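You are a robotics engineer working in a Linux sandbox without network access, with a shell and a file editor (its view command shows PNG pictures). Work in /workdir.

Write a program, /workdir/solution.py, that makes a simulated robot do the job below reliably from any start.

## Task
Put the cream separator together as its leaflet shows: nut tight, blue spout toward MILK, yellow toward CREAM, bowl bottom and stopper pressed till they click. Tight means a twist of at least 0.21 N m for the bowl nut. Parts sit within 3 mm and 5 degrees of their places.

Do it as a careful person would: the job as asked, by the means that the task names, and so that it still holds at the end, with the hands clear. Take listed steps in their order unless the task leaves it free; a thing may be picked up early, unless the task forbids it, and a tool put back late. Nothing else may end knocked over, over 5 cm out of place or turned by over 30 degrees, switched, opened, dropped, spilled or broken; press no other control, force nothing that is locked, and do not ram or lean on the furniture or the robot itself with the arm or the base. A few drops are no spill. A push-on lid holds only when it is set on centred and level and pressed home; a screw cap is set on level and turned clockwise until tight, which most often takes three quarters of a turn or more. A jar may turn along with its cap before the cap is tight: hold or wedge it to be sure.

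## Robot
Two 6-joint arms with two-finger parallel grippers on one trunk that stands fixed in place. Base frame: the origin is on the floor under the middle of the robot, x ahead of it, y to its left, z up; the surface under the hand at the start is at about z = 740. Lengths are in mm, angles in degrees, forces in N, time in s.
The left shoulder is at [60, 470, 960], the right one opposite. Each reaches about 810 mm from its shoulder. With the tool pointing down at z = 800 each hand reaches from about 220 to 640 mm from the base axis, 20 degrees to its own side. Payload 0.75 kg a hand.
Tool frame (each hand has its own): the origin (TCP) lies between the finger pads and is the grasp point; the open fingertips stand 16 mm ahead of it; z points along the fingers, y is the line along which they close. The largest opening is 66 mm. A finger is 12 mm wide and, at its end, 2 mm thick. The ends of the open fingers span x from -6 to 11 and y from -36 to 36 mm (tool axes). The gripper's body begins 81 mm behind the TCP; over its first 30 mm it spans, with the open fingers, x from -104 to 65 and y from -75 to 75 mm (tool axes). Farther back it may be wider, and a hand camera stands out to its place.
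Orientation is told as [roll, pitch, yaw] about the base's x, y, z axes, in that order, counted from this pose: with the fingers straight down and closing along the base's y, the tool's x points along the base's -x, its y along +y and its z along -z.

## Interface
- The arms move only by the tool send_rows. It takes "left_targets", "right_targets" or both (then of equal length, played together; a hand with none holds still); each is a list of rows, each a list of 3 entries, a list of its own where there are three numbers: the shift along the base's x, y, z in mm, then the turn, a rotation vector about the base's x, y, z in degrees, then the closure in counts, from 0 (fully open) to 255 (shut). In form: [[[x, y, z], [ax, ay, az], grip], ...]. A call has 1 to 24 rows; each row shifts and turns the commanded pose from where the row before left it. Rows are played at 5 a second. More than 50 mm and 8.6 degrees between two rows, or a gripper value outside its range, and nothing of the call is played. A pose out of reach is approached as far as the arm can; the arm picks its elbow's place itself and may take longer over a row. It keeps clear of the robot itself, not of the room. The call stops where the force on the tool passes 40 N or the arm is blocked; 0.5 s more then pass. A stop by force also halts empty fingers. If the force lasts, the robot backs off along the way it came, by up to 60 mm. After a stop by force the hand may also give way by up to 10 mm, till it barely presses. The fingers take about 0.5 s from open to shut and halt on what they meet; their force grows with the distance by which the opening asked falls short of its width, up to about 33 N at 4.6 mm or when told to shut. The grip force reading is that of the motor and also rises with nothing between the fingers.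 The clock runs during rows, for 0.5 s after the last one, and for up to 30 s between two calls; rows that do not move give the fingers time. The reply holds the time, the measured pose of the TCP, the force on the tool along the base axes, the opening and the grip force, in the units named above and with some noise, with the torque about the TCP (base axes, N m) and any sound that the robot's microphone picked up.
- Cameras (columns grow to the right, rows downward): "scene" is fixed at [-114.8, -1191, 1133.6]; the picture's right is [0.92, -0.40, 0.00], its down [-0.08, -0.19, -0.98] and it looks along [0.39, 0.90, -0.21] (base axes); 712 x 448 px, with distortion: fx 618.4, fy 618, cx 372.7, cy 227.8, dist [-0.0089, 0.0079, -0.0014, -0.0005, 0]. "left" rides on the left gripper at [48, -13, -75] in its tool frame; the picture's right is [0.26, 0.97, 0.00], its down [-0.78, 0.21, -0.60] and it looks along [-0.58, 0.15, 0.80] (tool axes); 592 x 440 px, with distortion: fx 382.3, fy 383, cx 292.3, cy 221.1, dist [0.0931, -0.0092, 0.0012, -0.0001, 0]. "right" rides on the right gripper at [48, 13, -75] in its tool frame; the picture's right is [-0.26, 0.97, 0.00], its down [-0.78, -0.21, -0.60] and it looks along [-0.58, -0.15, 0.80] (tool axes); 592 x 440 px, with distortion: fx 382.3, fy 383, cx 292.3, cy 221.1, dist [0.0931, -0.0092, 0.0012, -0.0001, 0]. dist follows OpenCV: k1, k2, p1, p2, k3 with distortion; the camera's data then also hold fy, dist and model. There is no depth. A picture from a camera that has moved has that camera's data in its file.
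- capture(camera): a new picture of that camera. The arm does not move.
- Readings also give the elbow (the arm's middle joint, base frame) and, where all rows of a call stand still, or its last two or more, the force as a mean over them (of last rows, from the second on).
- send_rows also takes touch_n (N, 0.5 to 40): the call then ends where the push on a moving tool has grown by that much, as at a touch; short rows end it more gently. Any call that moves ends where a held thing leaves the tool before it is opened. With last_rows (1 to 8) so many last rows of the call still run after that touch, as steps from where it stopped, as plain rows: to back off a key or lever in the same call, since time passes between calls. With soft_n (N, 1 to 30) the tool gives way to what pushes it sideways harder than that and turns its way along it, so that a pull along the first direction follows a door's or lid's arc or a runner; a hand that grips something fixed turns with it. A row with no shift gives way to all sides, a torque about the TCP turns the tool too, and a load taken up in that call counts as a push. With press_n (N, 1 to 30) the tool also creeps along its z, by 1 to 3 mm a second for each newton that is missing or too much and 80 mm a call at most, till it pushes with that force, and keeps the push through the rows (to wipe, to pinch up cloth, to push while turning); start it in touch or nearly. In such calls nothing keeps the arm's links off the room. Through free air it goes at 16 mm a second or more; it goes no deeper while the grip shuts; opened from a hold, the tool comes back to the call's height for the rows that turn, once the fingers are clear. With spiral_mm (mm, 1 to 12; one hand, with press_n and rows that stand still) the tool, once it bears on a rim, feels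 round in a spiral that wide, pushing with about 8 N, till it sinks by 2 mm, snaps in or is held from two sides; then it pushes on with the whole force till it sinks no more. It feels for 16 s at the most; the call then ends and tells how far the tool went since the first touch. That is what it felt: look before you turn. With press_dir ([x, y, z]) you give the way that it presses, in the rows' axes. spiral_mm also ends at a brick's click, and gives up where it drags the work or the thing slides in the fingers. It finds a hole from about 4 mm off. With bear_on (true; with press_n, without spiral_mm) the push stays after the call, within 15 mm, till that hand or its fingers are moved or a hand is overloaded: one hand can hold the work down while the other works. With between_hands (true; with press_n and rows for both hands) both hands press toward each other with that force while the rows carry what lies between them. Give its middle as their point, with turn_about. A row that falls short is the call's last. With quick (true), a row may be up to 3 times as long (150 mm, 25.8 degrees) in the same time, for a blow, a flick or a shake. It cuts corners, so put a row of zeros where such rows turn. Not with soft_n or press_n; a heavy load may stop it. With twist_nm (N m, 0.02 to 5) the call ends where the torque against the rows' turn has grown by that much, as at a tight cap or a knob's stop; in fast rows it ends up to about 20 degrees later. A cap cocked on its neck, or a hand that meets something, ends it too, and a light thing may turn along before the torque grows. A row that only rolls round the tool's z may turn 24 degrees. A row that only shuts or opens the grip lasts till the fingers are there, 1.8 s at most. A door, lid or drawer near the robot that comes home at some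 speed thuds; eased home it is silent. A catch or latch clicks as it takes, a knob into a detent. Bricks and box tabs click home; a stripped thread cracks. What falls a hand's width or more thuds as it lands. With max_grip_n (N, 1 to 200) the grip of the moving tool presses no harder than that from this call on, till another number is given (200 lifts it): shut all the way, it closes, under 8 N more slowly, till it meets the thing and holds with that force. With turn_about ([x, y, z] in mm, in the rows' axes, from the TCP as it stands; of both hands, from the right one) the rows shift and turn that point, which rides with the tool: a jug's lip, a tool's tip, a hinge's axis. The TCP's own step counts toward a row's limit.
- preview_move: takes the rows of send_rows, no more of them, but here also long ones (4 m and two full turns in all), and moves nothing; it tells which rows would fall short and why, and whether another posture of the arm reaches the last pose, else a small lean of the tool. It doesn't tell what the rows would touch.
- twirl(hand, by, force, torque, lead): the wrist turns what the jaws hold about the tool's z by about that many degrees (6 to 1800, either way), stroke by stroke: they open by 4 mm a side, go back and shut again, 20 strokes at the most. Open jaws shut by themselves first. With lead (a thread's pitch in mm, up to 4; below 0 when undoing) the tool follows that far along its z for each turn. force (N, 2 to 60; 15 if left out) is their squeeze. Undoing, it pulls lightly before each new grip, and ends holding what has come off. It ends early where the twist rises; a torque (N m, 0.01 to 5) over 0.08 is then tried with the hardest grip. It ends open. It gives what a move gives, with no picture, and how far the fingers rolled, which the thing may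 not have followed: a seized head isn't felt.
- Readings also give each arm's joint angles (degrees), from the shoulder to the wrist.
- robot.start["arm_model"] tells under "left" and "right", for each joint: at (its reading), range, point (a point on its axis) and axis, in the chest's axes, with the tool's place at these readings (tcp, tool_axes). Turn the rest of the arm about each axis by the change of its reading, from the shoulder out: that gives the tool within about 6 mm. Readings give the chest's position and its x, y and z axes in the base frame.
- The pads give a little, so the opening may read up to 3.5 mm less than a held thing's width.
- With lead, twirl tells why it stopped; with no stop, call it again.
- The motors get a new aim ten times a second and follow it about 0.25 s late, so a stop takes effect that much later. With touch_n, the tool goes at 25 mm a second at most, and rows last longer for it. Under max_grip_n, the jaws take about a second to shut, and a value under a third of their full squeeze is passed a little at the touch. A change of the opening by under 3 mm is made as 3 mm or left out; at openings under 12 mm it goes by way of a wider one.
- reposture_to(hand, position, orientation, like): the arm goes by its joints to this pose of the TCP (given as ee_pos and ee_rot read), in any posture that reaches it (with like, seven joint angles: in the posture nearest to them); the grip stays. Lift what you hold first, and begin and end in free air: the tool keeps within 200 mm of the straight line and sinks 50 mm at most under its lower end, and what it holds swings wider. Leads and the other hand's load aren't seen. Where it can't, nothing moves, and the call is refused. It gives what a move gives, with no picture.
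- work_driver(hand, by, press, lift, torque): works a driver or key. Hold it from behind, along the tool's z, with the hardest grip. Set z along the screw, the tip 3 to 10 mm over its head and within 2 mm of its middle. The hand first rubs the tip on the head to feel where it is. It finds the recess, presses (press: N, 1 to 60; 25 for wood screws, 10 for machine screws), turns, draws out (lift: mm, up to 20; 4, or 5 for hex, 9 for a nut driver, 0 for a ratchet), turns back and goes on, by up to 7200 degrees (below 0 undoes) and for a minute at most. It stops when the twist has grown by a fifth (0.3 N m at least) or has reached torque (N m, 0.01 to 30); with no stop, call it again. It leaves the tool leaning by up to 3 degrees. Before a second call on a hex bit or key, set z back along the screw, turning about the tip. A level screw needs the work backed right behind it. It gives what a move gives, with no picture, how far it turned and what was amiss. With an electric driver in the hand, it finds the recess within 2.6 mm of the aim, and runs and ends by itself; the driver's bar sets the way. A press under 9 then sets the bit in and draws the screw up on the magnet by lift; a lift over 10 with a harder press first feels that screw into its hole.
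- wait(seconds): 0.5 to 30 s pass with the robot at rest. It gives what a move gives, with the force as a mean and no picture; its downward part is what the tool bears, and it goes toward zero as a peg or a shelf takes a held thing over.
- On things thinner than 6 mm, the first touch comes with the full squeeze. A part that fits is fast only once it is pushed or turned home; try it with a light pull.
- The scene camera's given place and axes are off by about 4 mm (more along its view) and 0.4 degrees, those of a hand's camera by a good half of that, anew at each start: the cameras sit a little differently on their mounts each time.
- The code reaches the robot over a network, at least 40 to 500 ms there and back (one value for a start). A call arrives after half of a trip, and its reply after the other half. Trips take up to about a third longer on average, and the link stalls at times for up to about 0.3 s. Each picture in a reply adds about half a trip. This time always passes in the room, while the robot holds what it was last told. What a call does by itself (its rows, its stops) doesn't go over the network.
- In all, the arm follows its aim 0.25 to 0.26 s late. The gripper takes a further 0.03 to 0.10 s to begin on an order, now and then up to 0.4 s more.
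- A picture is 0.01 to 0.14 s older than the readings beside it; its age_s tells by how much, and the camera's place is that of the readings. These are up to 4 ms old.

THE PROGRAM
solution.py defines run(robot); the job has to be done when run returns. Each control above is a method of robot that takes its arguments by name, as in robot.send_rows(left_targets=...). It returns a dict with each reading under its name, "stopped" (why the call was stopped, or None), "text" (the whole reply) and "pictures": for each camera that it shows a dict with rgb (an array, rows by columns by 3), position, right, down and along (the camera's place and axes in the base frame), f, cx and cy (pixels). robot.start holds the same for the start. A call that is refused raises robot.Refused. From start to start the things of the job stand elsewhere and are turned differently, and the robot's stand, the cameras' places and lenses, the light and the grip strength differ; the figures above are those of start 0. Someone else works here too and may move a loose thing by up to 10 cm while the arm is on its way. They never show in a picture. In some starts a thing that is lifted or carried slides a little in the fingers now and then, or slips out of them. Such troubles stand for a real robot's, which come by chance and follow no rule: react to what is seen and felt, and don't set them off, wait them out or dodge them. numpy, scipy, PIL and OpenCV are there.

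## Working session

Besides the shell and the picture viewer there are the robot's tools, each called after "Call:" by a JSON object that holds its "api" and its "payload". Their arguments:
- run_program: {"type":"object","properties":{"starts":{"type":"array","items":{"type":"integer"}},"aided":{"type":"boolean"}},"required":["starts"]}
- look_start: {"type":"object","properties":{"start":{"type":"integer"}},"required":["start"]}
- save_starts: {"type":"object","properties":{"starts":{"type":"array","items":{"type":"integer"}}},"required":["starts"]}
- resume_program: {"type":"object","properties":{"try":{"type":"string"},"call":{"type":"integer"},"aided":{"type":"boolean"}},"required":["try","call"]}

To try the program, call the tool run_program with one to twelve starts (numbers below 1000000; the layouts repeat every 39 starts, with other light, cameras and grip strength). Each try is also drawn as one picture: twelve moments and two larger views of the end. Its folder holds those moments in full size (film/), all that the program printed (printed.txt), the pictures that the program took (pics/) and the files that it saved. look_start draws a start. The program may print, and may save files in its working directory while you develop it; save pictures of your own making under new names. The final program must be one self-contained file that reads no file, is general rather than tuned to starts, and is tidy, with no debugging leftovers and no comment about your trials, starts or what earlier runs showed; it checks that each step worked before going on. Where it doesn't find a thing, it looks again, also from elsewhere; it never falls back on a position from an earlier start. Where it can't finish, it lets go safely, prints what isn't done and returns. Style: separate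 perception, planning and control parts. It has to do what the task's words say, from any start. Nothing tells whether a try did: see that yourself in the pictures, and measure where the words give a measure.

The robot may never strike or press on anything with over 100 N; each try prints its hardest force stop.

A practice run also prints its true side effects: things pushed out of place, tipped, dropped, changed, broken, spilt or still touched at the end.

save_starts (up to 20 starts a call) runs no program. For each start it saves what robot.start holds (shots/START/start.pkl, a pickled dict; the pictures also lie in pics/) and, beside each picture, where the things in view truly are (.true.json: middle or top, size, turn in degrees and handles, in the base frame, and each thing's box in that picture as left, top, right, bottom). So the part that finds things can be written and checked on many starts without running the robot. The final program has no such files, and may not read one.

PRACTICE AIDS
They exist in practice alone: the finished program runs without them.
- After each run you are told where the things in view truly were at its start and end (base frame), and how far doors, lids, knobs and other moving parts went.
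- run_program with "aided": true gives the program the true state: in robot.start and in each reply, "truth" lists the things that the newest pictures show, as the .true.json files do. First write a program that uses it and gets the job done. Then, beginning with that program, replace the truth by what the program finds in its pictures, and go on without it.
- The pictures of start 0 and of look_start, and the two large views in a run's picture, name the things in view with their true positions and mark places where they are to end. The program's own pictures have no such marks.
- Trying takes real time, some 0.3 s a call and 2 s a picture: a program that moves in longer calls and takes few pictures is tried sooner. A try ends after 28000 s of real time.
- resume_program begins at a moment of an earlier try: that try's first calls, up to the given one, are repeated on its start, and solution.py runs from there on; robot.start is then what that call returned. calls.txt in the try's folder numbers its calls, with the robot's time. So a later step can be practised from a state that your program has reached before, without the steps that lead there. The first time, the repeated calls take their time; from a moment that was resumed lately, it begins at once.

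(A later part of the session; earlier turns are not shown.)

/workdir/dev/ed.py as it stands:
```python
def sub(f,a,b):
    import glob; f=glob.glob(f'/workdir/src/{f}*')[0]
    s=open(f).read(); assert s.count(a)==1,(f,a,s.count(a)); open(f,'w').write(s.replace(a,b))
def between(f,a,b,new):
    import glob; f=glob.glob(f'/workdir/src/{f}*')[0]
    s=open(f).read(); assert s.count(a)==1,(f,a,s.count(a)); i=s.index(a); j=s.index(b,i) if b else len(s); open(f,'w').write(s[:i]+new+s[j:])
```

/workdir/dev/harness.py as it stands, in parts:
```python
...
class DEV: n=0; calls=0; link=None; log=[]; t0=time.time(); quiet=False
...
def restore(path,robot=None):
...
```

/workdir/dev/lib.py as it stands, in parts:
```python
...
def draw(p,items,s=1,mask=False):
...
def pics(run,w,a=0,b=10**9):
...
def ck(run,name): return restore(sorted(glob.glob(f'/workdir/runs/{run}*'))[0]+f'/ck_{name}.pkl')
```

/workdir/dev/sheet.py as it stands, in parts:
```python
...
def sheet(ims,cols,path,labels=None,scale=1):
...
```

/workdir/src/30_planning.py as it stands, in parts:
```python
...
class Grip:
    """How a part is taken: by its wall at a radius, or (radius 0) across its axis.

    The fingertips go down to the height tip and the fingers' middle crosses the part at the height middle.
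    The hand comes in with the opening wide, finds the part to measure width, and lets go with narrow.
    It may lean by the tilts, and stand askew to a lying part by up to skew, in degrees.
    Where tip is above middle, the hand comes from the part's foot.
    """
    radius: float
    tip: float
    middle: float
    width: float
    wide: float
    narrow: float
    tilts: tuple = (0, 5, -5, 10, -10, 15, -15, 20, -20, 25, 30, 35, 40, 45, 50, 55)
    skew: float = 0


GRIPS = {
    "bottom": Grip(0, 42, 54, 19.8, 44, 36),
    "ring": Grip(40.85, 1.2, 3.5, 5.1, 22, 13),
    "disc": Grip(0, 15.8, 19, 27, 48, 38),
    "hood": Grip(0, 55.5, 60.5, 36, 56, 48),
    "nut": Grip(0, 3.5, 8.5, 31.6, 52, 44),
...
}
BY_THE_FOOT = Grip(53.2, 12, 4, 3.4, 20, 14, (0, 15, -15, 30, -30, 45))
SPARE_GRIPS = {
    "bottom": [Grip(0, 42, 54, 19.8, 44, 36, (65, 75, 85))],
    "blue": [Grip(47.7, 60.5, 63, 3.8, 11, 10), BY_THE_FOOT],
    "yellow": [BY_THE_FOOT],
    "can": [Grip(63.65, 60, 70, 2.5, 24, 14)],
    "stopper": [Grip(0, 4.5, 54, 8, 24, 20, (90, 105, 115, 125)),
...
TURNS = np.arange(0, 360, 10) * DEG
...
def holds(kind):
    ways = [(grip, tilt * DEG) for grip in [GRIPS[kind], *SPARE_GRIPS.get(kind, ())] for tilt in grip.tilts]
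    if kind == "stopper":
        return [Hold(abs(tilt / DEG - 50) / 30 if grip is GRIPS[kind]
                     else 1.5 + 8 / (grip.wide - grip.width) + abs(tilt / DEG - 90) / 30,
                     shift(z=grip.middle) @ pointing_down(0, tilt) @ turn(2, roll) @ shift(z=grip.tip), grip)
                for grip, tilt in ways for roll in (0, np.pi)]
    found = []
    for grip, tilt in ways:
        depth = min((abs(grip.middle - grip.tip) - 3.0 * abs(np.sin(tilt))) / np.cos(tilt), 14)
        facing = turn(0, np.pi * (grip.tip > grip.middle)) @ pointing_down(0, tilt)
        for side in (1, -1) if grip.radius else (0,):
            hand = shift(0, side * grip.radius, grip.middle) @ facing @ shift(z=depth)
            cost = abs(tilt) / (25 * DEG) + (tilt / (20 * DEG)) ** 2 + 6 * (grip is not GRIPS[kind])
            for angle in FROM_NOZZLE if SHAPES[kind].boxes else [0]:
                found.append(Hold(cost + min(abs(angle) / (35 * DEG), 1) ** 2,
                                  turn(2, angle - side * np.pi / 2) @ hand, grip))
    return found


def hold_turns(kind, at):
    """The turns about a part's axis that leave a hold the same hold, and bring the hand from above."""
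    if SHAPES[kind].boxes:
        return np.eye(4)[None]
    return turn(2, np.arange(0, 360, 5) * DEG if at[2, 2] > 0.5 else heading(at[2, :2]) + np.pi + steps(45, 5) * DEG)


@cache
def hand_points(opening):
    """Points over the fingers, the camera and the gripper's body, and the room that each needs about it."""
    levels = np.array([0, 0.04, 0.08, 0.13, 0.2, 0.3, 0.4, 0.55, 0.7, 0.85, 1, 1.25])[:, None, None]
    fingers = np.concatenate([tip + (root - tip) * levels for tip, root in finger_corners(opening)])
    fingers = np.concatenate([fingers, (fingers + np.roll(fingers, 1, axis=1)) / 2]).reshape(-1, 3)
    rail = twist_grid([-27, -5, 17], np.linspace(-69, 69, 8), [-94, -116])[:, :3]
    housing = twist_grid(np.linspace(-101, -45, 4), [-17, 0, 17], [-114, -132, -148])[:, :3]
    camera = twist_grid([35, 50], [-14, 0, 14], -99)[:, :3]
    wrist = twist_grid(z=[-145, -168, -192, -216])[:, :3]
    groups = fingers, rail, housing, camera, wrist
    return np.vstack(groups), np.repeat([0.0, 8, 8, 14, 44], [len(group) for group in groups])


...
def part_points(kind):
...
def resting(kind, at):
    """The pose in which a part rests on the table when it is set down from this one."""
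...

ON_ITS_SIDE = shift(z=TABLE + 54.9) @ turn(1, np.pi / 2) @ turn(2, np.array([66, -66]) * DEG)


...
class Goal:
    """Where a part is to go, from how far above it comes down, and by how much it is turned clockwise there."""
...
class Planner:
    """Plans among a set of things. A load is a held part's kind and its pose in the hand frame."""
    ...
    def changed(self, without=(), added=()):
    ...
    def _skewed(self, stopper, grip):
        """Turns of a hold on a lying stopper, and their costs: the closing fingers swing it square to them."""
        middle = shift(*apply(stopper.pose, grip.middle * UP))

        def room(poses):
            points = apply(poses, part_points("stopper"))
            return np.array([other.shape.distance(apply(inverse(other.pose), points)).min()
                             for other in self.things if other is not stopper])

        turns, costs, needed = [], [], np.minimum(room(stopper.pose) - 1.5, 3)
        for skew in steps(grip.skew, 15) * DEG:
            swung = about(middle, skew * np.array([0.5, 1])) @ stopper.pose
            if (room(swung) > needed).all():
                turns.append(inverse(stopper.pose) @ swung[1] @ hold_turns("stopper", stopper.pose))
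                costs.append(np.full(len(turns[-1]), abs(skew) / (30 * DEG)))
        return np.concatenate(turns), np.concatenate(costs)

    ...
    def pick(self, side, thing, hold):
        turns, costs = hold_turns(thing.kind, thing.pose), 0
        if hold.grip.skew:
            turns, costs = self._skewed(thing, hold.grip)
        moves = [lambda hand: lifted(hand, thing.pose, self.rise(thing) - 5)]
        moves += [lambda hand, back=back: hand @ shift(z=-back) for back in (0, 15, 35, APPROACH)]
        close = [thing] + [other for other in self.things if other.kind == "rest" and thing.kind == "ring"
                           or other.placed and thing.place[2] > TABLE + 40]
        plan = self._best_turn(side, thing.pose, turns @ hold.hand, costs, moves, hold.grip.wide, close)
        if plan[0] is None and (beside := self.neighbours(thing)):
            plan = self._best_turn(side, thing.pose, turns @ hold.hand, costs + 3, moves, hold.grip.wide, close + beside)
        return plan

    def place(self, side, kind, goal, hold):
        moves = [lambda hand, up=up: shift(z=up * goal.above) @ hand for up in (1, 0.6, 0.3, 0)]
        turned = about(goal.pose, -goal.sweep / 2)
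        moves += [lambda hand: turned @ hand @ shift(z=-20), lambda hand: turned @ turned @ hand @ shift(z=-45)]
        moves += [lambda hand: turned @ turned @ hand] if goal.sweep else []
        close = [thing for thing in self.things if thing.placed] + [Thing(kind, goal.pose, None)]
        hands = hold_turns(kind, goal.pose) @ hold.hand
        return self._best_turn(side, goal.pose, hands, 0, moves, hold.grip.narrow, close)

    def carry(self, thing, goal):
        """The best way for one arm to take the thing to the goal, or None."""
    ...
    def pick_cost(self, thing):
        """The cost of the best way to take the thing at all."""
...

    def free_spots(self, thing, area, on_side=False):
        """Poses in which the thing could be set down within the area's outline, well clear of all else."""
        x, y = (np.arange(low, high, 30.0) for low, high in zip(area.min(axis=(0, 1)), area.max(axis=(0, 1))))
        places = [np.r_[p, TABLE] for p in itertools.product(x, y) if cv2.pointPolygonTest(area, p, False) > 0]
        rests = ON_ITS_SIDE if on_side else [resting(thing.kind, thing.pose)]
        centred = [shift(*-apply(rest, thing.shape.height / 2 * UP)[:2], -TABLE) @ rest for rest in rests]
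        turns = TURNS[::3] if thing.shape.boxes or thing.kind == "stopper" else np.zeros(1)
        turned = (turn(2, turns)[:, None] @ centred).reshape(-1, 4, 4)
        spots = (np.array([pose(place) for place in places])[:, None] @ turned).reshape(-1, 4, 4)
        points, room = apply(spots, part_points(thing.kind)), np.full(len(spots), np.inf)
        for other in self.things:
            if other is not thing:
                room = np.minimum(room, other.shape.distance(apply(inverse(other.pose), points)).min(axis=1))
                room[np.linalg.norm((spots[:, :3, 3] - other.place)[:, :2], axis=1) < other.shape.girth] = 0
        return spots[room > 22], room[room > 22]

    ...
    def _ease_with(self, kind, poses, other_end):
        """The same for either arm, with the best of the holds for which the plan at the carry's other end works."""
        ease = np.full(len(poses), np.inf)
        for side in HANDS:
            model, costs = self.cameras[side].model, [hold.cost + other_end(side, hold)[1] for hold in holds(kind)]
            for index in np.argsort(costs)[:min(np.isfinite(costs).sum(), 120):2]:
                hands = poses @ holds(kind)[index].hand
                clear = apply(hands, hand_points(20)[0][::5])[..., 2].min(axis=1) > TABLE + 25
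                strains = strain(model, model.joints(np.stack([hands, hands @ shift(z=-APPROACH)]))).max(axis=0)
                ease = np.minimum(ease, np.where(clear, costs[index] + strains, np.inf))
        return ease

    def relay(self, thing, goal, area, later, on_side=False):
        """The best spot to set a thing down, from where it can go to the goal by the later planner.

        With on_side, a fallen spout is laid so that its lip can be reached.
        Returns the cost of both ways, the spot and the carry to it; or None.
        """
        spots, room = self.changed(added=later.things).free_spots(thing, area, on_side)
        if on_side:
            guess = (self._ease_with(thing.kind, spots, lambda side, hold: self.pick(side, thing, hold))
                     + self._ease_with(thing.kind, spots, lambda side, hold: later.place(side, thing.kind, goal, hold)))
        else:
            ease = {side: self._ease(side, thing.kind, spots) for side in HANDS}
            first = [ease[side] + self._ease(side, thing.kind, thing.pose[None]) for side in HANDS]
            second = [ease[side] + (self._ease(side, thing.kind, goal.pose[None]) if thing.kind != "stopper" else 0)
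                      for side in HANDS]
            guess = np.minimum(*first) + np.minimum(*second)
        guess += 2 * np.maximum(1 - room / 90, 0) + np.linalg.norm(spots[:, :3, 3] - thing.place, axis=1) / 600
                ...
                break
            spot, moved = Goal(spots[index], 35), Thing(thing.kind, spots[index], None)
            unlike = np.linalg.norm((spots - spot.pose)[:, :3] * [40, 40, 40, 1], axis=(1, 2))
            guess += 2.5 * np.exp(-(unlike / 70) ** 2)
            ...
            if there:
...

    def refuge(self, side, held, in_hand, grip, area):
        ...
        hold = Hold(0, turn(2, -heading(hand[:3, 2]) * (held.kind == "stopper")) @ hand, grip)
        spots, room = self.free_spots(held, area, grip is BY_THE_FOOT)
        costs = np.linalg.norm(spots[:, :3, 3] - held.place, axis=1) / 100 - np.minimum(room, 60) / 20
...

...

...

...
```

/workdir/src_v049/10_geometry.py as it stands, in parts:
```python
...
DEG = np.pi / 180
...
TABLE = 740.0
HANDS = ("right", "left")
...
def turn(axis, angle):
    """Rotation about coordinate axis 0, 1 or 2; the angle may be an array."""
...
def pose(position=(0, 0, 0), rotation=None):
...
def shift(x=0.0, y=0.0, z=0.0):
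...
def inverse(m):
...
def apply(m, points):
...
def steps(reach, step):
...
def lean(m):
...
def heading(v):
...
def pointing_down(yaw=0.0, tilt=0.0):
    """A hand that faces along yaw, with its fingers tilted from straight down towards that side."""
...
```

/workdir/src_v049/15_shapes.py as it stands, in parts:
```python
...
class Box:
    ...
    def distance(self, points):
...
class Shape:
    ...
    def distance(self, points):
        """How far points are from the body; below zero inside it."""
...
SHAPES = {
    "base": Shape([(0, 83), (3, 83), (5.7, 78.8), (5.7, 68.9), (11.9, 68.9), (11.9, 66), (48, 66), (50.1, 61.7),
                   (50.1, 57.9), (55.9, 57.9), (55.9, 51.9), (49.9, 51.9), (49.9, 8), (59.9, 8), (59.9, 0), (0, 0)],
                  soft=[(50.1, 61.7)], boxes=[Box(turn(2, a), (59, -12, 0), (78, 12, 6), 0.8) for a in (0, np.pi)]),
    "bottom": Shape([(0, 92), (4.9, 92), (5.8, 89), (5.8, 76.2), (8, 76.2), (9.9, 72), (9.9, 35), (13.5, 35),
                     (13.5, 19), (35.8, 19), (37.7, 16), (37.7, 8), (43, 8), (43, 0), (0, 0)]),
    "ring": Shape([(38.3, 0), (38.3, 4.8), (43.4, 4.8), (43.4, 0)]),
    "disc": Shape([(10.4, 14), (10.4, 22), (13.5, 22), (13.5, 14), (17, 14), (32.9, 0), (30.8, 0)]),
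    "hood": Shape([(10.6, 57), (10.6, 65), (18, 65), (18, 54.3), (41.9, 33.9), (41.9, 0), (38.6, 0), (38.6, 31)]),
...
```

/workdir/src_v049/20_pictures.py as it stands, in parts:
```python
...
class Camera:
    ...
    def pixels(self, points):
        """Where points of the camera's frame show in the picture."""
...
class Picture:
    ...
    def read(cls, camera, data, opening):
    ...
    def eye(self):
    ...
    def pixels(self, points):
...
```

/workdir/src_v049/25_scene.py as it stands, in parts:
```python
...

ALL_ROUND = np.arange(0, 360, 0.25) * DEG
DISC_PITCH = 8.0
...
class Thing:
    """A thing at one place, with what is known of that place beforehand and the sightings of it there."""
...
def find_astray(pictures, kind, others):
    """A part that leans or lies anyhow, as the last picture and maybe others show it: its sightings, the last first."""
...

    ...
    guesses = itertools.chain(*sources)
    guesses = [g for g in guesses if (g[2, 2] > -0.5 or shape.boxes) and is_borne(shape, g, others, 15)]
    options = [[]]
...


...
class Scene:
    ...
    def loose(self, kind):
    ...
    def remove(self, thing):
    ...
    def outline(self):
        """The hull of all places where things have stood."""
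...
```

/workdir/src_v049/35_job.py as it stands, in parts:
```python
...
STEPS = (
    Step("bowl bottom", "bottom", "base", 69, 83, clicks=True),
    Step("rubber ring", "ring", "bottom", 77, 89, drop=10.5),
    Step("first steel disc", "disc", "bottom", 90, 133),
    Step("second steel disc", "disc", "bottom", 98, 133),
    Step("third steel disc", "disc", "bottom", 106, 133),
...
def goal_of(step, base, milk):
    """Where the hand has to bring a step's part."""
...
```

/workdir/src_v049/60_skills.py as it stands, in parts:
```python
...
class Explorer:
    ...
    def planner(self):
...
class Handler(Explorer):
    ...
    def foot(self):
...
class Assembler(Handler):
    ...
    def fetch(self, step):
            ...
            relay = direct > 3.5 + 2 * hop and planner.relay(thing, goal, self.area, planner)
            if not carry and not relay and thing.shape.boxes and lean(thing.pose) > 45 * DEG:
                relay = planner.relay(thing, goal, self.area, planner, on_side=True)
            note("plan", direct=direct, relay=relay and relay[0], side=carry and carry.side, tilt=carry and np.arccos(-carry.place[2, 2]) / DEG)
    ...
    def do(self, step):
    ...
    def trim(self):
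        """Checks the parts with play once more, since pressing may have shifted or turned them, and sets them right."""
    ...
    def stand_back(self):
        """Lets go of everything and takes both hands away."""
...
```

```bash
cd /workdir; export OMP_NUM_THREADS=1
python - <<'E'
exec(open('dev/ed.py').read())
sub('25','''(g[2, 2] > -0.5 or shape.boxes)''','''(g[2, 2] > -0.5 or kind not in REVERSIBLE)''')
sub('25','''ALL_ROUND = np''','''REVERSIBLE = ("ring", "nut")
ALL_ROUND = np''')
E
cd dev; cat > t82.py <<'E'
from lib import *
w=ck('049_start256','step4')
P=pics('049_start256',w,170,195); print(list(P))
others=[t for t in w.scene.things if t is not [x for x in w.scene.things if x.kind=='disc' and x.placed][-1]]
ks=list(P); ims=[]
for i,k in enumerate(ks):
    s=find_astray([P[j] for j in ks[max(0,i-1):i+1]],'disc',others)
    print(k,[(round(x.support,2),round(x.share,2),x.pose[:3,3].round(1),x.pose[:3,2].round(2)) for x in s])
    if s and i<8:
        u,v=P[k].pixels(s[0].pose[:3,3][None])[0].astype(int); H,W=P[k].rgb.shape[:2]
        for items in ([],[(SHAPES['disc'],s[0].pose)]):
            im=np.pad(draw(P[k],items,3),((210,210),(210,210),(0,0))); uu,vv=(W-u)*3,(H-v)*3
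            ims.append(im[vv:vv+420,uu:uu+420])
sheet(ims[:8],4,'/workdir/pics/x.png')
E
python t82.py
```

```text
[176, 178, 180, 183, 185, 187, 189, 191, 193]
176 [(0.84, np.float64(1.0), array([463.9, -25.5, 763. ]), array([ 0.01, -0.03, -1.  ]))]
178 [(0.79, np.float64(0.86), array([463.9, -26.2, 762.2]), array([ 0.03,  0.07, -1.  ])), (0.84, np.float64(1.0), array([463.9, -25.5, 763. ]), array([ 0.01, -0.03, -1.  ]))]
180 [(0.78, np.float64(0.71), array([463.4, -26.3, 763.2]), array([-0.01,  0.01, -1.  ])), (0.79, np.float64(0.86), array([463.9, -26.2, 762.3]), array([ 0.03,  0.07, -1.  ]))]
183 [(0.68, np.float64(0.71), array([464.1, -27.3, 765.2]), array([-0.  , -0.03, -1.  ])), (0.77, np.float64(0.72), array([463.2, -26.2, 763.8]), array([-0.01, -0.02, -1.  ]))]
185 []
187 [(0.69, np.float64(0.79), array([464.2, -25.9, 760.5]), array([ 0.05,  0.1 , -0.99]))]
189 [(0.81, np.float64(0.93), array([463.9, -26.1, 763.2]), array([ 0.01,  0.05, -1.  ])), (0.7, np.float64(0.8), array([464. , -26.1, 762.3]), array([ 0.04,  0.06, -1.  ]))]
191 [(0.68, np.float64(0.68), array([464.3, -26. , 762.9]), array([-0.01,  0.01, -1.  ])), (0.81, np.float64(0.93), array([463.9, -26.1, 763.1]), array([ 0.01,  0.05, -1.  ]))]
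193 []
```

View /workdir/pics/x.png

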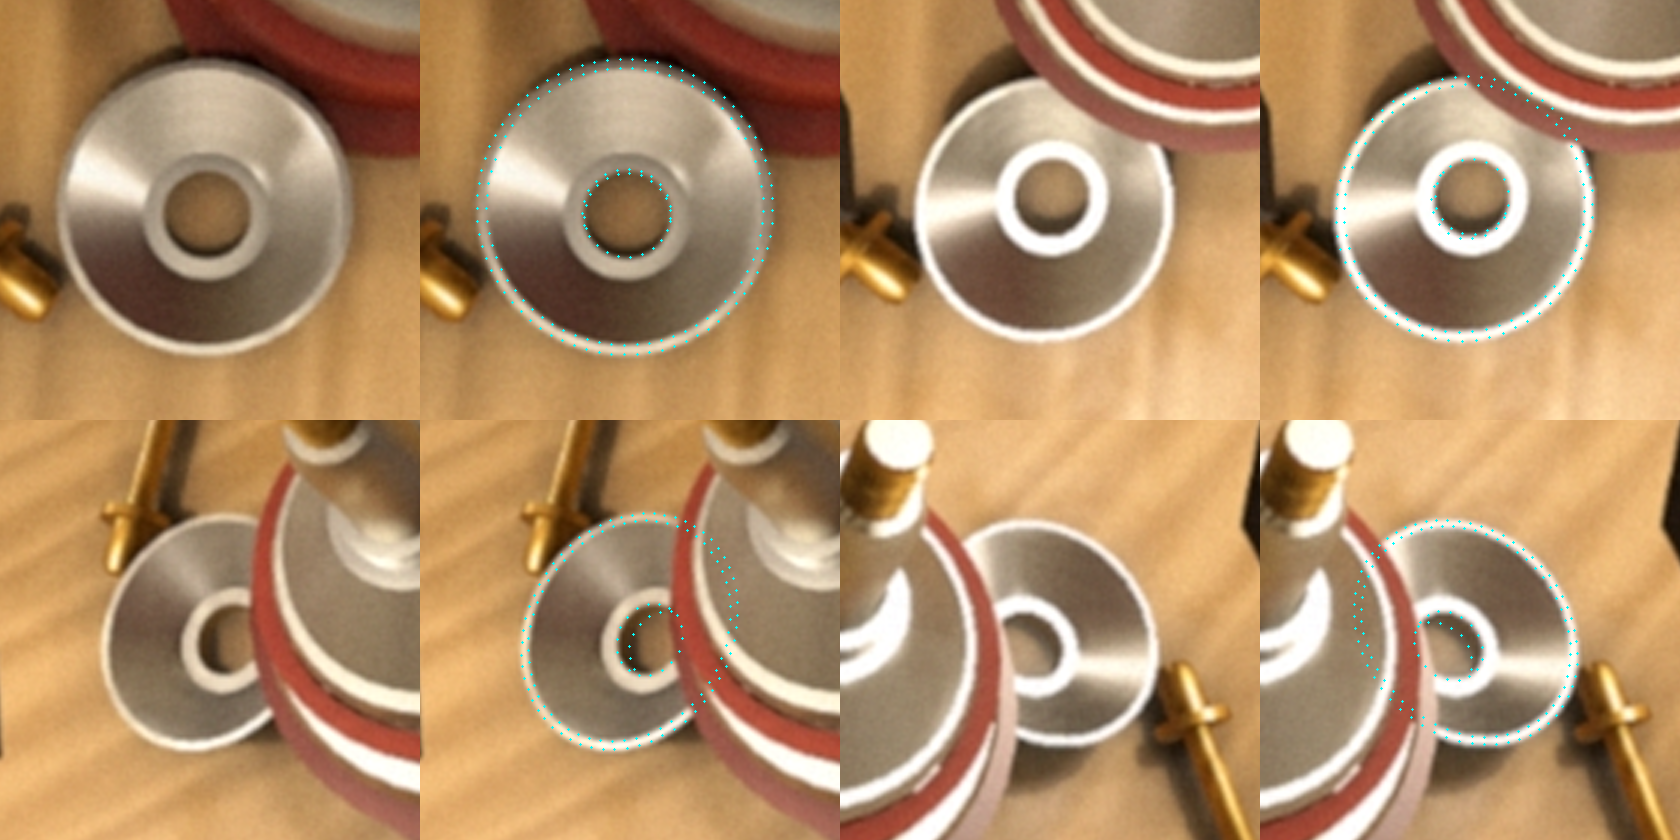

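```bash
cd /workdir; export OMP_NUM_THREADS=1; python - <<'E'
exec(open('dev/ed.py').read())
sub('15','(32.9, 0), (30.8, 0)]),','(32.9, 0), (30.8, 0), (14.8, 14)]),')
sub('30','''    Where tip is above middle, the hand comes from the part's foot.
    """''','''    The fingers lie along the wall, swung outwards by wall degrees: 0 from the part's top, 180 from its foot.
    """''')
sub('30','''    skew: float = 0

''','''    skew: float = 0
    wall: float = 0

''')
sub('30','''BY_THE_FOOT = Grip(53.2, 12, 4, 3.4, 20, 14, (0, 15, -15, 30, -30, 45))
''','''BY_THE_FOOT = Grip(53.2, 12, 4, 3.4, 20, 14, (0, 15, -15, 30, -30, 45), wall=180)
''')
sub('30','''    "blue": [Grip(47.7, 60.5''','''    "disc": [Grip(29, 6.5, 2.5, 1.6, 16, 36, (0, 15, -15, 30, -30), wall=131.3)],
    "hood": [Grip(0, 55.5, 60.5, 36, 56, 48, (65, 75, 85))],
    "blue": [Grip(47.7, 60.5''')
sub('30','''    "can": [Grip(63.65''','''    "float": [Grip(0, -0.5, 4.8, 44, 60, 60, (65, 75, 85))],
    "can": [Grip(63.65''')
between('30','''        depth = min((abs(grip.middle''','''            cost = abs(tilt) / (25''','''        depth = min(((grip.middle - grip.tip) / np.cos(grip.wall * DEG) - 3.0 * abs(np.sin(tilt))) / np.cos(tilt), 14)
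        for side in (1, -1) if grip.radius else (0,):
            facing = turn(0, -side * grip.wall * DEG) @ pointing_down(0, tilt)
            hand = shift(0, side * grip.radius, grip.middle) @ facing @ shift(z=depth)
''')
between('30','''def hold_turns(kind, at):''','''@cache
def hand_points''','''def hold_turns(kind, at, grip):
    """The turns about a part's axis that leave a hold the same hold; on a lying part, those from above."""
    if SHAPES[kind].boxes:
        return np.eye(4)[None]
    if grip.radius or abs(at[2, 2]) > 0.5:
        return turn(2, np.arange(0, 360, 5) * DEG)
    return turn(2, heading(at[2, :2]) + np.pi + steps(45, 5) * DEG)


''')
sub('30','hold_turns("stopper", stopper.pose)','hold_turns("stopper", stopper.pose, grip)')
sub('30','hold_turns(thing.kind, thing.pose), 0','hold_turns(thing.kind, thing.pose, hold.grip), 0')
sub('30','hold_turns(kind, goal.pose) @','hold_turns(kind, goal.pose, hold.grip) @')
E
grep -n "def pointing_down" -A8 src/10_geometry.py; grep -n "def aimed" -A10 src/10_geometry.py;  grep -n "def lean" -A4 src/10_geometry.py; sed -n 95,125p src/30_planning.py; cat src/50_control.py
```

```text
142:def pointing_down(yaw=0.0, tilt=0.0):
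143-    """A hand that faces along yaw, with its fingers tilted from straight down towards that side."""
144-    return turn(2, yaw) @ turn(1, np.pi - tilt)
145-
146-
147-# ======================================================================================
148-# Arm model
149-# ======================================================================================
150-
108:def aimed(m, axis):
109-    """The pose turned the shortest way so that its z lies along the axis."""
110-    normal = np.cross(m[:3, 2], axis)
111-    angle = np.arctan2(np.linalg.norm(normal), m[:3, 2] @ axis)
112-    return nudged(m, np.r_[0, 0, 0, unit(normal) * angle])
113-
114-
115-def about(m, angle):
116-    """The move that turns things about a pose's z; the angle may be an array."""
117-    return m @ turn(2, angle) @ inverse(m)
118-
120:def lean(m):
121-    return np.arccos(np.clip(m[2, 2], -1, 1))
122-
123-
124-def heading(v):
    if grip.radius or abs(at[2, 2]) > 0.5:
        return turn(2, np.arange(0, 360, 5) * DEG)
    return turn(2, heading(at[2, :2]) + np.pi + steps(45, 5) * DEG)


@cache
def hand_points(opening):
    """Points over the fingers, the camera and the gripper's body, and the room that each needs about it."""
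    levels = np.array([0, 0.04, 0.08, 0.13, 0.2, 0.3, 0.4, 0.55, 0.7, 0.85, 1, 1.25])[:, None, None]
    fingers = np.concatenate([tip + (root - tip) * levels for tip, root in finger_corners(opening)])
    fingers = np.concatenate([fingers, (fingers + np.roll(fingers, 1, axis=1)) / 2]).reshape(-1, 3)
    rail = twist_grid([-27, -5, 17], np.linspace(-69, 69, 8), [-94, -116])[:, :3]
    housing = twist_grid(np.linspace(-101, -45, 4), [-17, 0, 17], [-114, -132, -148])[:, :3]
    camera = twist_grid([35, 50], [-14, 0, 14], -99)[:, :3]
    wrist = twist_grid(z=[-145, -168, -192, -216])[:, :3]
    groups = fingers, rail, housing, camera, wrist
    return np.vstack(groups), np.repeat([0.0, 8, 8, 14, 44], [len(group) for group in groups])


@cache
def part_points(kind):
    return np.vstack([SHAPES[kind].points] + [box.points for box in SHAPES[kind].boxes])


def resting(kind, at):
    """The pose in which a part rests on the table when it is set down from this one."""
    if kind != "stopper":
        return pose(np.r_[at[:2, 3], TABLE], aimed(at, UP))
    if at[2, 3] < TABLE + 20 and abs(at[2, 2]) < 0.2:
        return at
    return pose(np.r_[at[:2, 3], TABLE + 10.5], aimed(at, unit(at[:3, 2] * [1, 1, 0] + [1e-6, 0, 0])))


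# ======================================================================================
# Control: one arm
# ======================================================================================

class Stopped(Trouble):
    """The robot ended a move early."""


class Impasse(Trouble):
    """A trouble that another attempt is not likely to overcome."""


class Link:
    """The line to the robot; keeps the newest readings."""

    def __init__(self, robot):
        self.robot = robot
        self.readings = robot.start
        self.heard = []

    @property
    def clicked(self):
        return any("click" in sound or "snap" in sound for sound in self.heard)

    def call(self, control, **arguments):
        try:
            reply = getattr(self.robot, control)(**arguments)
        except self.robot.Refused as refusal:
            raise Trouble(f"the robot refused {control}: {refusal}") from refusal
        if "time_s" in reply:
            self.readings = reply
        if reply.get("heard"):
            self.heard.append(str(reply["heard"]))
        return reply


class Arm:
    """Moves one hand to true poses.

    A joint sags under the arm's weight, and it only starts once its command leads it by its friction band. The
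    arm keeps count of each joint's command, adds sag and band to it, and learns from where the joints come to rest.
    """

    SAG = np.array([0.73, 0.4, 0.2]) * DEG
    BAND = np.array([0.11, 0.2, 0.45, 0.18, 0.24, 0.12]) * DEG
    STICKING = np.array([0.1, 0.15, 0.13, 0.15, 0.15, 0.15]) * DEG
    STILL = np.array([0.025, 0.03, 0.04, 0.07, 0.06, 0.15]) * DEG
    STIFFNESS = np.array([60.0, 350, 260, 80, 75, 20])
    FULL_OPENING = 66.0

    def __init__(self, link, side):
        start = link.robot.start
        self.link, self.side = link, side
        self.model = ArmModel(start["arm_model"][side], np.array(start["chest position"]))
        self.grip = 0
        self.q = self._read_joints()
        self.bias = np.zeros(6)
        self.trust = np.zeros(6)
        self.sent = self.q + self._rest(self.q)

    def reading(self, name):
        return self.link.readings[f"{self.side}_{name}"]

    def read_pose(self):
        rotation = Rotation.from_euler("xyz", self.reading("ee_rot"), degrees=True).as_matrix()
        return pose(self.reading("ee_pos"), rotation) @ pointing_down()

    def _read_joints(self):
        return self.model.read_joints(self.read_pose())

    @property
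    def pose(self):
        return self.model.hand_pose(self.q)

    @property
    def opening(self):
        return self.reading("opening")

    @property
    def force(self):
        return np.array(self.reading("ft_force"))

    @property
    def twist(self):
        """The torque against turning clockwise about the fingers' direction."""
        return -np.array(self.reading("wrist_torque")) @ self.read_pose()[:3, 2]

    def refresh(self):
        self.q = self._read_joints()

    def _rest(self, q):
        """The command's lead that just holds the joints where they are."""
        lead = self.bias.copy()
        lead[self.model.SAGGING] -= self.SAG * self.model.loads(q)
        return lead

    def _band(self, q):
        return self.BAND + np.eye(6)[1] * 0.5 * DEG * abs(self.model.loads(q)[0])

    @property
    def slack(self):
        """The part of the command's lead that friction and contacts take up."""
        return wrap(self.sent - self.q - self._rest(self.q))

    def _rows(self, commands):
        """Rows that take the command from where it stands through these joint angles."""
        tools = self.model.read_pose(np.vstack([self.sent, commands]))
        rows = []
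        for before, after in zip(tools, tools[1:]):
            step = difference(after, before) / [1, 1, 1, DEG, DEG, DEG]
            count = int(max(np.linalg.norm(step[:3]) / 48, np.linalg.norm(step[3:]) / 8.3)) + 1
            rows += [[(step[:3] / count).tolist(), (step[3:] / count).tolist(), self.grip]] * count
        return rows

    def command(self, commands, **options):
        """Plays joint commands as they are."""
        rows = self._rows(commands)
        for first in range(0, len(rows), 24):
            reply = self.link.call("send_rows", **{self.side + "_targets": rows[first:first + 24]}, **options)
            stop = reply["stopped"] or next((str(reply[key]) for key in reply if "out of reach" in key), None)
            if stop:
                self.lose_count()
                raise Stopped(f"the {self.side} arm: {stop}")
        self.refresh()
        self.sent = commands[-1]

    def lose_count(self):
        """After a stop, or a move that the robot made by itself, the command's place is not known."""
        self.refresh()
        self.bias, self.trust = np.zeros(6), np.zeros(6)
        self.sent = self.q + self._rest(self.q)

    def follow(self, path, free=True, **options):
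        """Runs through joint angles. With free, nothing but friction is taken to hold the joints back."""
        if np.isnan(path).any():
            raise Trouble(f"the {self.side} arm can't reach there")
        self.refresh()
        slack, mark = self.slack, self.q.copy()
        way, since, commands = np.zeros(6), self.q.copy(), []
        for q in path:
            moves = np.abs(q - mark) > self.STILL
            new_way = np.where(moves, np.sign(q - mark), way)
            since = np.where(new_way != way, mark, since)
            way, mark = new_way, np.where(moves, q, mark)
            band, long = self._band(mark), np.clip(np.abs(mark - since) / (3 * DEG), 0, 1)
            pushing = way * np.clip(way * slack, band * (0.8 + 0.2 * long), band + self.STICKING * (1 - long))
            slack = np.where(moves, pushing, slack)
            commands.append(mark + self._rest(mark) + slack)
        self.command(np.array(commands), **options)
        if free:
            sliding = way * (self.q - since) > 0.25 * DEG
            self.trust = np.where(sliding, np.minimum(self.trust + 1, 3), self.trust)
            band = self._band(self.q)
            beyond = self.slack - np.clip(self.slack, -band - self.STICKING, band + self.STICKING)
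            self.bias += np.where(sliding, (self.slack - way * band) / np.maximum(self.trust, 1), beyond / 2)

    @staticmethod
    def _shares(count):
        """Shares of a way in even steps that shorten at the end."""
        steps = np.r_[np.ones(count - 1), 0.65, 0.35] if count > 1 else np.ones(1)
        return np.cumsum(steps) / steps.sum()

    def line(self, goal, step=25.0, free=True):
        """A straight move of the hand."""
        self.refresh()
        start = self.pose
        way = difference(goal, start)
        count = int(max(np.linalg.norm(way[:3]) / step, np.linalg.norm(way[3:]) / (5 * DEG))) + 1
        path = self.model.joints(np.array([nudged(start, way * s) for s in self._shares(count)]))
        self.follow(path, free)

    def retreat(self, goal, free=True):
        """A straight move as far towards a pose as the arm reaches."""
        poses = nudged(self.pose, np.outer(np.linspace(1, 0.2, 5), difference(goal, self.pose)))
        for hand in poses[np.isfinite(self.model.joints(poses)).all(axis=1)][:1]:
            self.line(hand, free=free)

    def settle(self, goal, point=(0, 0, 0), across=0.8, up=1.0):
        """A straight move, repeated until a point of the hand frame is within the tolerances of its goal."""
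        point = np.asarray(point, float)
        for done in range(7):
            self.line(goal)
            miss = (apply(self.pose, point) - apply(goal, point)) / (1 + 0.15 * done)
            askew = np.linalg.norm(difference(self.pose, goal)[3:])
            there = np.hypot(*miss[:2]) < across and abs(miss[2]) < up and askew < 0.8 * DEG
            if there or np.linalg.norm(self.force) > 16:
                break

    def push(self, force, point):
        """Leans with this force on a point of the hand frame: each joint's command leads by what that takes."""
        self.refresh()
        torques = self.model.jacobian(self.q, apply(self.pose, point))[:3].T @ force / 1000
        lead = torques / self.STIFFNESS
        with suppress(Stopped):
            self.command([self.q + self._rest(self.q) + lead + np.clip(lead, -self._band(self.q), self._band(self.q))])

    def relax(self):
        self.push(np.zeros(3), np.zeros(3))

    def swing(self, postures):
        """A move through postures, straight in joint space from each to the next."""
        self.refresh()
        path, last = [], self.q
        for q in postures:
            way = difference(self.model.read_pose(q), self.model.read_pose(last))
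            count = int(max(np.linalg.norm(way[:3]) / 32, np.linalg.norm(way[3:]) / (6.5 * DEG),
                            np.abs(q - last).max() / (7 * DEG))) + 1
            path += [last + (q - last) * s for s in self._shares(count)]
            last = q
        self.follow(path)

    def set_opening(self, opening):
        """Moves the fingers; once more if the jolt of their touch has stopped them."""
        self.refresh()
        self.grip = int(np.clip(round(255 * (1 - opening / self.FULL_OPENING)), 0, 255))
        try:
            self.command([self.sent])
        except Stopped:
            self.command([self.sent])
```

```bash
cd /workdir; export OMP_NUM_THREADS=1; python - <<'E'
exec(open('dev/ed.py').read())
sub('30','''Grip(0, -0.5, 4.8, 44, 60, 60, (65, 75, 85))''','''Grip(0, 10.1, 4.8, 44, 60, 60, (65, 75, 85), wall=180)''')
sub('30','turn(0, -side * grip.wall * DEG)','turn(0, -(side or 1) * grip.wall * DEG)')
sub('30','''ON_ITS_SIDE = shift(z=TABLE + 54.9) @ turn(1, np.pi / 2) @ turn(2, np.array([66, -66]) * DEG)
''','''def half_raised(shape):
    """Poses on the way from upside down to upright: a spout lies on its side, other parts lean, about to fall flat."""
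    slope, turns = (90, (66, -66)) if shape.boxes else (60, (0, 180))
    foot = shape.outline[shape.outline[:, 1] == 0, 0].max()
    return shift(z=TABLE + foot * np.sin(slope * DEG)) @ turn(1, slope * DEG) @ turn(2, np.array(turns) * DEG)
''')
sub('30','def free_spots(self, thing, area, on_side=False):','def free_spots(self, thing, area, half_way=False):')
sub('30','rests = ON_ITS_SIDE if on_side else','rests = half_raised(thing.shape) if half_way else')
sub('30','if thing.shape.boxes or thing.kind == "stopper" else np.zeros(1)','if half_way or thing.shape.boxes or thing.kind == "stopper" else np.zeros(1)')
between('30','''    def relay(self, thing, goal, area, later, on_side=False):''','''        else:
            ease = {side''','''    def relay(self, thing, goal, area, later, half_way=False):
        """The best spot to set a thing down, from where it can go to the goal by the later planner.

        With half_way, a thing that has fallen over is only half raised there.
        Returns the cost of both ways, the spot and the carry to it; or None.
        """
        spots, room = self.changed(added=later.things).free_spots(thing, area, half_way)
        if half_way:
            guess = self._ease_with(thing.kind, spots, lambda side, hold: self.pick(side, thing, hold))
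            if thing.shape.boxes:
                guess += self._ease_with(thing.kind, spots, lambda side, hold: later.place(side, thing.kind, goal, hold))
''')
sub('30','''            spot, moved = Goal(spots[index], 35), Thing(thing.kind, spots[index], None)
''','''            spot = Goal(spots[index], 35)
            moved = Thing(thing.kind, spot.pose if thing.shape.boxes else resting(thing.kind, spot.pose), None)
''')
sub('30','grip is BY_THE_FOOT)','half_way=grip.wall > 0)')
sub('60','''and thing.shape.boxes and lean(thing.pose) > 45 * DEG:
                relay = planner.relay(thing, goal, self.area, planner, on_side=True)''','''and thing.kind != "stopper" and lean(thing.pose) > 45 * DEG:
                relay = planner.relay(thing, goal, self.area, planner, half_way=True)''')
E
cd dev; cat > t83.py <<'E'
from lib import *
def plan(w,thing,step):
    w.scene.things.append(thing); p=w.planner; goal=goal_of(step,w.base,w.milk); t=time.time()
    c=p.carry(thing,goal); r=p.relay(thing,goal,w.area,p); h=None if c or r else p.relay(thing,goal,w.area,p,half_way=True)
    r_=r or h
    print(thing.kind,(thing.place-w.base.place).round(),round(lean(thing.pose)/DEG),'direct',c and round(c.cost,1),'relay',r and round(r[0],1),'half',h and round(h[0],1), r_ and (r_[2].side,r_[1].pose[:3,3].round(),round(np.arccos(-(thing.pose@r_[2].pick)[2,2])/DEG),round(np.arccos(-(r_[1].pose@r_[2].place)[2,2])/DEG)),round(time.time()-t))
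    w.scene.things.remove(thing); return bool(c or r_)
def lay(kind,x,y,tilt,h):
    at=pose([x,y,0])@turn(2,h)@turn(1,tilt*DEG); return shift(z=TABLE-apply(at,part_points(kind))[:,2].min())@at
if __name__=='__main__':
    w=ck('049_start256','step4')
    plan(w,Thing('disc',lay('disc',464,-26,180,0),None),STEPS[4])
    rng=np.random.default_rng(0)
    for kind,k,tilts in (('disc',4,(180,180,180,180,180,131,131,131)),('float',11,(138,138,138,138,180)),('hood',6,(90,90,127,127,127,180))):
        w=ck('049_start254',f'step{k}'); w.scene.things.remove(w.scene.loose(kind)[0])
        for tilt in tilts:
            while True:
                at=lay(kind,*(w.base.place[:2]+rng.uniform(-170,170,2)),tilt,rng.uniform(0,7))
                P=apply(at,part_points(kind))
                if min(t.shape.distance(apply(inverse(t.pose),P)).min() for t in w.planner.things)>0: break
            plan(w,Thing(kind,at,None),STEPS[k])
E
time python t83.py
```

```text
disc [41. 76. 22.] 180 direct None relay None half 8.8 ('right', array([ 412., -205.,  768.]), 49, 71) 14
disc [-164.  107.   22.] 180 direct None relay None half None None 10
disc [36. 78. 22.] 180 direct None relay None half None None 9
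disc [148. 107.  22.] 180 direct None relay None half 10.7 ('right', array([426., -94., 768.]), 50, 75) 8
disc [-110.  123.   22.] 180 direct None relay None half 11.1 ('right', array([ 418., -110.,  768.]), 50, 70) 12
disc [-128.   58.   22.] 180 direct None relay None half None None 10
disc [163.  63.  25.] 131 direct None relay None half 10.0 ('right', array([426., -94., 768.]), 23, 75) 3
disc [ -5. 132.  25.] 131 direct None relay None half 10.8 ('left', array([431., -17., 768.]), 44, 73) 3
disc [133. -93.  25.] 131 direct None relay None half 10.0 ('right', array([ 418., -110.,  768.]), 1, 70) 3
float [-141.  113.   22.] 138 direct None relay None half None None 2
float [-89. 128.  22.] 138 direct None relay None half None None 2
float [ -56. -119.   22.] 138 direct None relay None half None None 2
float [ -32. -103.   22.] 138 direct None relay None half None None 2
float [ 27. -68.  24.] 180 direct None relay None half None None 3
hood [-102.  150.   42.] 90 direct 24.3 relay 24.9 half None ('right', array([ 456., -175.,  740.]), 16, 75) 1
hood [-134.   44.   42.] 90 direct 9.6 relay 9.6 half None ('right', array([ 306., -175.,  740.]), 48, 50) 0
hood [-20. 155.  54.] 127 direct None relay None half None None 2
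hood [145. 159.  54.] 127 direct None relay None half None None 2
hood [124. 164.  54.] 127 direct None relay None half None None 2
hood [-119.  161.   65.] 180 direct None relay None half None None 2/workdir/src/30_planning.py:139: RuntimeWarning: divide by zero encountered in divide
  moved[..., :3, 3] += height * way / way[..., 2:]
/workdir/src/30_planning.py:139: RuntimeWarning: invalid value encountered in divide
  moved[..., :3, 3] += height * way / way[..., 2:]
/workdir/src/10_geometry.py:228: RuntimeWarning: invalid value encountered in matmul
  q = self.read_joints(inverse(foot) @ hand @ inverse(seat))

real	1m32.147s
user	1m26.734s
sys	0m5.236s
```

```bash
cd /workdir/dev; export OMP_NUM_THREADS=1; cat > t84.py <<'E'
from t83 import *
w=ck('049_start254','step4'); print(w.base.place)
for kind,k,tilt in (('disc',4,180),('float',11,138),('hood',6,127)):
    w=ck('049_start254',f'step{k}'); things=[t for t in w.planner.things if t.placed or t.kind=='leaflet']
    print(kind); 
    for x in range(590,240,-55):
        row=''
        for y in range(250,-401,-50):
            at=lay(kind,x,y,tilt,x*y); P=apply(at,part_points(kind)); t=Thing(kind,at,None)
            if min(o.shape.distance(apply(inverse(o.pose),P)).min() for o in things)<0: row+='   # '; continue
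            row+=f'{Planner(w.cameras,things+[t]).pick_cost(t):5.0f}'
        print(x,row)
    p=Planner(w.cameras,things)
    for h in holds(kind):
        if h.grip is not GRIPS[kind]:
            print(round(h.cost),[round(min(p.place(s,kind,Goal(shift(430,y,0)@turn(2,a)@r,35),h)[1] for s in HANDS for a in TURNS[::3] for y in (100,-300)),1) for r in half_raised(SHAPES[kind])],end=' ')
    print()
E
time python t84.py 2>&1 | grep -v Warn
```

```text
  moved[..., :3, 3] += height * way / way[..., 2:]
  moved[..., :3, 3] += height * way / way[..., 2:]
  q = self.read_joints(inverse(foot) @ hand @ inverse(seat))
[ 414.95 -303.03  740.01]
disc
590     7    7    7    7    7    7    7    7    7    7    7    7    7    7
535     7    7    7    7    7    7    7    7    7    7    7    7    7    7
480     7    7    7    7    7    7    7    7    7    7    7   #    #     6
425     6    6    7    7    7    7    7    7    7    6   #    #    #     6
370     6    6    6    7    7    7    7    7    6    6   #    #    #     6
315     6    6    6    6    7    7    7    7    7    6    6    6    6    6
260     6    6    6    6    6    7    7    6    6    6    6    6    6    6
6 [np.float64(1.4), np.float64(1.4)] 6 [np.float64(1.7), np.float64(1.7)] 7 [np.float64(1.4), np.float64(1.4)] 7 [np.float64(1.5), np.float64(1.5)] 7 [np.float64(1.3), np.float64(1.3)] 7 [np.float64(1.7), np.float64(1.7)] 9 [np.float64(1.2), np.float64(1.2)] 9 [np.float64(1.2), np.float64(1.2)] 9 [np.float64(1.1), np.float64(1.1)] 9 [np.float64(1.2), np.float64(1.2)] 
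float
590    19   19   19   21  inf  inf  inf   24   23   22   20   19   20   19
535    21   19   20  inf   20  inf   19  inf   20   19   22   20   20   20
480    20   22   20   19   20  inf   20   19   20   21  inf   #    32  inf
425    20   20   20   20   20   21   20   20   22  inf   #    #    #    20
370    21   20   20   20   19   20   19   20  inf   20   #    #    #   inf
315    20   20   20   20   19   20   19   20   20   20   20  inf  inf   20
260    20   20   20   20   20   20   20   20   20   20   22  inf   20   20
19 [inf, inf] 23 [np.float64(0.7), np.float64(0.7)] 27 [np.float64(0.5), np.float64(0.5)] 
hood
590    29   28   31  inf  inf  inf   #    #    #    #    30  inf  inf  inf
535   inf   28   29  inf   32  inf   32  inf  inf   28  inf  inf   29  inf
480    28  inf   28   29   28  inf   28   30   28  inf   #    #   inf  inf
425    28   28   28   31  inf  inf  inf   31   30   #    #    #    #    29
370    30  inf   28   29   34  inf   34   28  inf  inf   #    #    #    # 
315   inf   28   28  inf   32  inf   32  inf  inf   28  inf   #   inf  inf
260    28   28   28   28   29  inf   29   28   28  inf  inf  inf   28   28
19 [np.float64(0.0), np.float64(0.0)] 23 [np.float64(0.0), np.float64(0.0)] 27 [np.float64(0.0), np.float64(0.0)] 
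real	0m34.698s
user	0m34.615s
sys	0m0.067s
```

```bash
cd /workdir; export OMP_NUM_THREADS=1; python - <<'E'
exec(open('dev/ed.py').read())
sub('30','''        ease = np.full(len(poses), np.inf)
        for side in HANDS:''','''        ease = np.full(len(poses), np.inf)
        points, needs = (values[::5] for values in hand_points(20))
        for side in HANDS:''')
sub('30','''apply(hands, hand_points(20)[0][::5])[..., 2].min(axis=1) > TABLE + 25''','''(apply(hands, points)[..., 2] - needs).min(axis=1) > TABLE + 8''')
sub('30','''[:min(np.isfinite(costs).sum(), 120):2]:''','''[:min(np.isfinite(costs).sum(), 120):1 + len(costs) // 100]:''')
sub('30','''height * way / way[..., 2:]''','''height * way / np.maximum(way[..., 2:], 0.5)''')
E
cd dev; sed -i 's/,round(time.time()-t))/,"pick",round(p.pick_cost(thing)),round(time.time()-t))/; s/round(p.pick_cost(thing))/np.round(p.pick_cost(thing))/' t83.py; time python t83.py; python -c "
from lib import *
print({k:len(holds(k)) for k in GRIPS})"
```

```text
disc [41. 76. 22.] 180 direct None relay None half 12.2 ('left', array([387., 263., 768.]), 49, 71) pick 7.0 11
disc [-164.  107.   22.] 180 direct None relay None half 8.5 ('right', array([ 401., -123.,  768.]), 49, 72) pick 6.0 11
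disc [36. 78. 22.] 180 direct None relay None half 8.8 ('right', array([456., -64., 768.]), 49, 73) pick 6.0 9
disc [148. 107.  22.] 180 direct None relay None half 10.7 ('right', array([426., -94., 768.]), 50, 75) pick 8.0 7
disc [-110.  123.   22.] 180 direct None relay None half 8.4 ('right', array([ 401., -123.,  768.]), 49, 72) pick 6.0 11
disc [-128.   58.   22.] 180 direct None relay None half 8.3 ('right', array([ 401., -123.,  768.]), 49, 72) pick 6.0 10
disc [163.  63.  25.] 131 direct None relay None half 8.5 ('right', array([ 401., -123.,  768.]), 22, 72) pick 6.0 2
disc [ -5. 132.  25.] 131 direct None relay None half 8.4 ('right', array([ 401., -123.,  768.]), 0, 72) pick 6.0 3
disc [133. -93.  25.] 131 direct None relay None half 8.5 ('right', array([ 401., -123.,  768.]), 15, 72) pick 6.0 3
float [-141.  113.   22.] 138 direct None relay None half None None pick 20.0 2
float [-89. 128.  22.] 138 direct None relay None half 25.2 ('right', array([ 316., -445.,  759.]), 37, 49) pick 21.0 2
float [ -56. -119.   22.] 138 direct None relay None half 25.8 ('right', array([ 405., -500.,  759.]), 35, 45) pick 21.0 2
float [ -32. -103.   22.] 138 direct None relay None half None None pick inf 2
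float [ 27. -68.  24.] 180 direct None relay None half None None pick 24.0 3
hood [-102.  150.   42.] 90 direct 24.3 relay 24.9 half None ('right', array([ 456., -175.,  740.]), 16, 75) pick 23.0 1
hood [-134.   44.   42.] 90 direct 9.6 relay 9.6 half None ('right', array([ 306., -175.,  740.]), 48, 50) pick 9.0 1
hood [-20. 155.  54.] 127 direct None relay None half None None pick inf 2
hood [145. 159.  54.] 127 direct None relay None half None None pick inf 2
hood [124. 164.  54.] 127 direct None relay None half None None pick inf 1
hood [-119.  161.   65.] 180 direct None relay None half None None pick inf 1
{'bottom': 19, 'ring': 32, 'disc': 26, 'hood': 19, 'nut': 16, 'blue': 912, 'yellow': 528, 'chamber': 16, 'float': 19, 'can': 38, 'stopper': 86}
real	1m26.606s
user	1m21.131s
sys	0m5.312s
```

```bash
cd /workdir; export OMP_NUM_THREADS=1; python - <<'E'
exec(open('dev/ed.py').read())
sub('30','''44, 60, 60, (65, 75, 85), wall=180)''','''44, 60, 60, (75, 85), wall=180)''')
sub('30','''(65, 75, 85))],
    "blue"''','''(65, 75, 85)), Grip(40.25, 12, 4, 3.3, 20, 30, (45, -45), wall=180)],
    "blue"''')
E
cd dev; sed -i "s/('disc',4,(180,180,180,180,180,131,131,131)),//; s/(90,90,127,127,127,180)/(90,90,127,127,127,180,180)/" t83.py; time python t83.py
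cat > e19.py <<'E'


def resumed(robot,run,k,n):
    import glob
    w=restore(sorted(glob.glob(f'/workdir/runs/{run}*'))[0]+f'/ck_step{k}.pkl',robot); DEV.calls=n
    return w
def run(robot):
    name,k,last=CASE
    w=resumed(robot,name,k,0)
    try:
        for step in STEPS[k:last+1]: w.do(step)
        if last==13: w.trim()
    except Trouble as t: print(t)
    w.stand_back()
E
grep -n checkpoint ../runs/049_start256/notes.txt ../runs/049_start247/notes.txt | tail -22 | cut -c1-120
```

```text
disc [41. 76. 22.] 180 direct None relay None half 12.2 ('left', array([387., 263., 768.]), 49, 71) pick 7.0 12
float [-164.  107.   22.] 138 direct None relay None half 23.9 ('right', array([ 316., -445.,  759.]), 37, 49) pick 24.0 2
float [36. 78. 22.] 138 direct None relay None half None None pick inf 2
float [148. 107.  22.] 138 direct None relay None half None None pick inf 1
float [ 122. -159.   22.] 138 direct None relay None half 23.8 ('right', array([ 376., -505.,  759.]), 33, 45) pick 24.0 1
float [-110.  123.   24.] 180 direct None relay None half None None pick inf 2
hood [-128.   58.   42.] 90 direct 12.7 relay 12.7 half None ('right', array([ 306., -175.,  740.]), 42, 55) pick 12.0 2
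hood [163.  63.  42.] 90 direct 8.2 relay 8.2 half None ('right', array([ 306., -175.,  740.]), 45, 45) pick 8.0 1
hood [ -5. 132.  54.] 127 direct None relay None half None None pick 13.0 2
hood [-141.  113.   54.] 127 direct None relay None half None None pick 13.0 2
hood [-89. 128.  54.] 127 direct None relay None half None None pick 13.0 2
hood [-102.  150.   65.] 180 direct None relay None half None None pick 13.0 5
hood [-134.   44.   65.] 180 direct None relay None half None None pick 13.0 4
../runs/049_start256/notes.txt:3:[29] checkpoint step0 call=29 t=560.67
../runs/049_start256/notes.txt:26:[63] checkpoint step1 call=63 t=625.06
../runs/049_start256/notes.txt:46:[97] checkpoint step2 call=97 t=680.99
../runs/049_start256/notes.txt:68:[127] checkpoint step3 call=127 t=728.26
../runs/049_start256/notes.txt:239:[369] checkpoint step4 call=369 t=1183.50
../runs/049_start247/notes.txt:4:[32] checkpoint step0 call=32 t=563.58
../runs/049_start247/notes.txt:29:[74] checkpoint step1 call=74 t=609.45
../runs/049_start247/notes.txt:48:[110] checkpoint step2 call=110 t=650.99
../runs/049_start247/notes.txt:69:[141] checkpoint step3 call=141 t=689.74
../runs/049_start247/notes.txt:89:[175] checkpoint step4 call=175 t=730.11
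../runs/049_start247/notes.txt:109:[206] checkpoint step5 call=206 t=772.69
../runs/049_start247/notes.txt:127:[235] checkpoint step6 call=235 t=810.47
../runs/049_start247/notes.txt:146:[266] checkpoint step7 call=266 t=851.52
../runs/049_start247/notes.txt:234:[510] checkpoint step8 call=510 t=1304.04
../runs/049_start247/notes.txt:255:[543] checkpoint step9 call=543 t=1344.58
../runs/049_start247/notes.txt:322:[668] checkpoint step10 call=668 t=1565.66
../runs/049_start247/notes.txt:339:[699] checkpoint step11 call=699 t=1607.19
../runs/049_start247/notes.txt:358:[727] checkpoint step12 call=727 t=1641.79
../runs/049_start247/notes.txt:375:[762] checkpoint step13 call=762 t=1685.32
real	0m37.345s
user	0m34.007s
sys	0m3.253s
```

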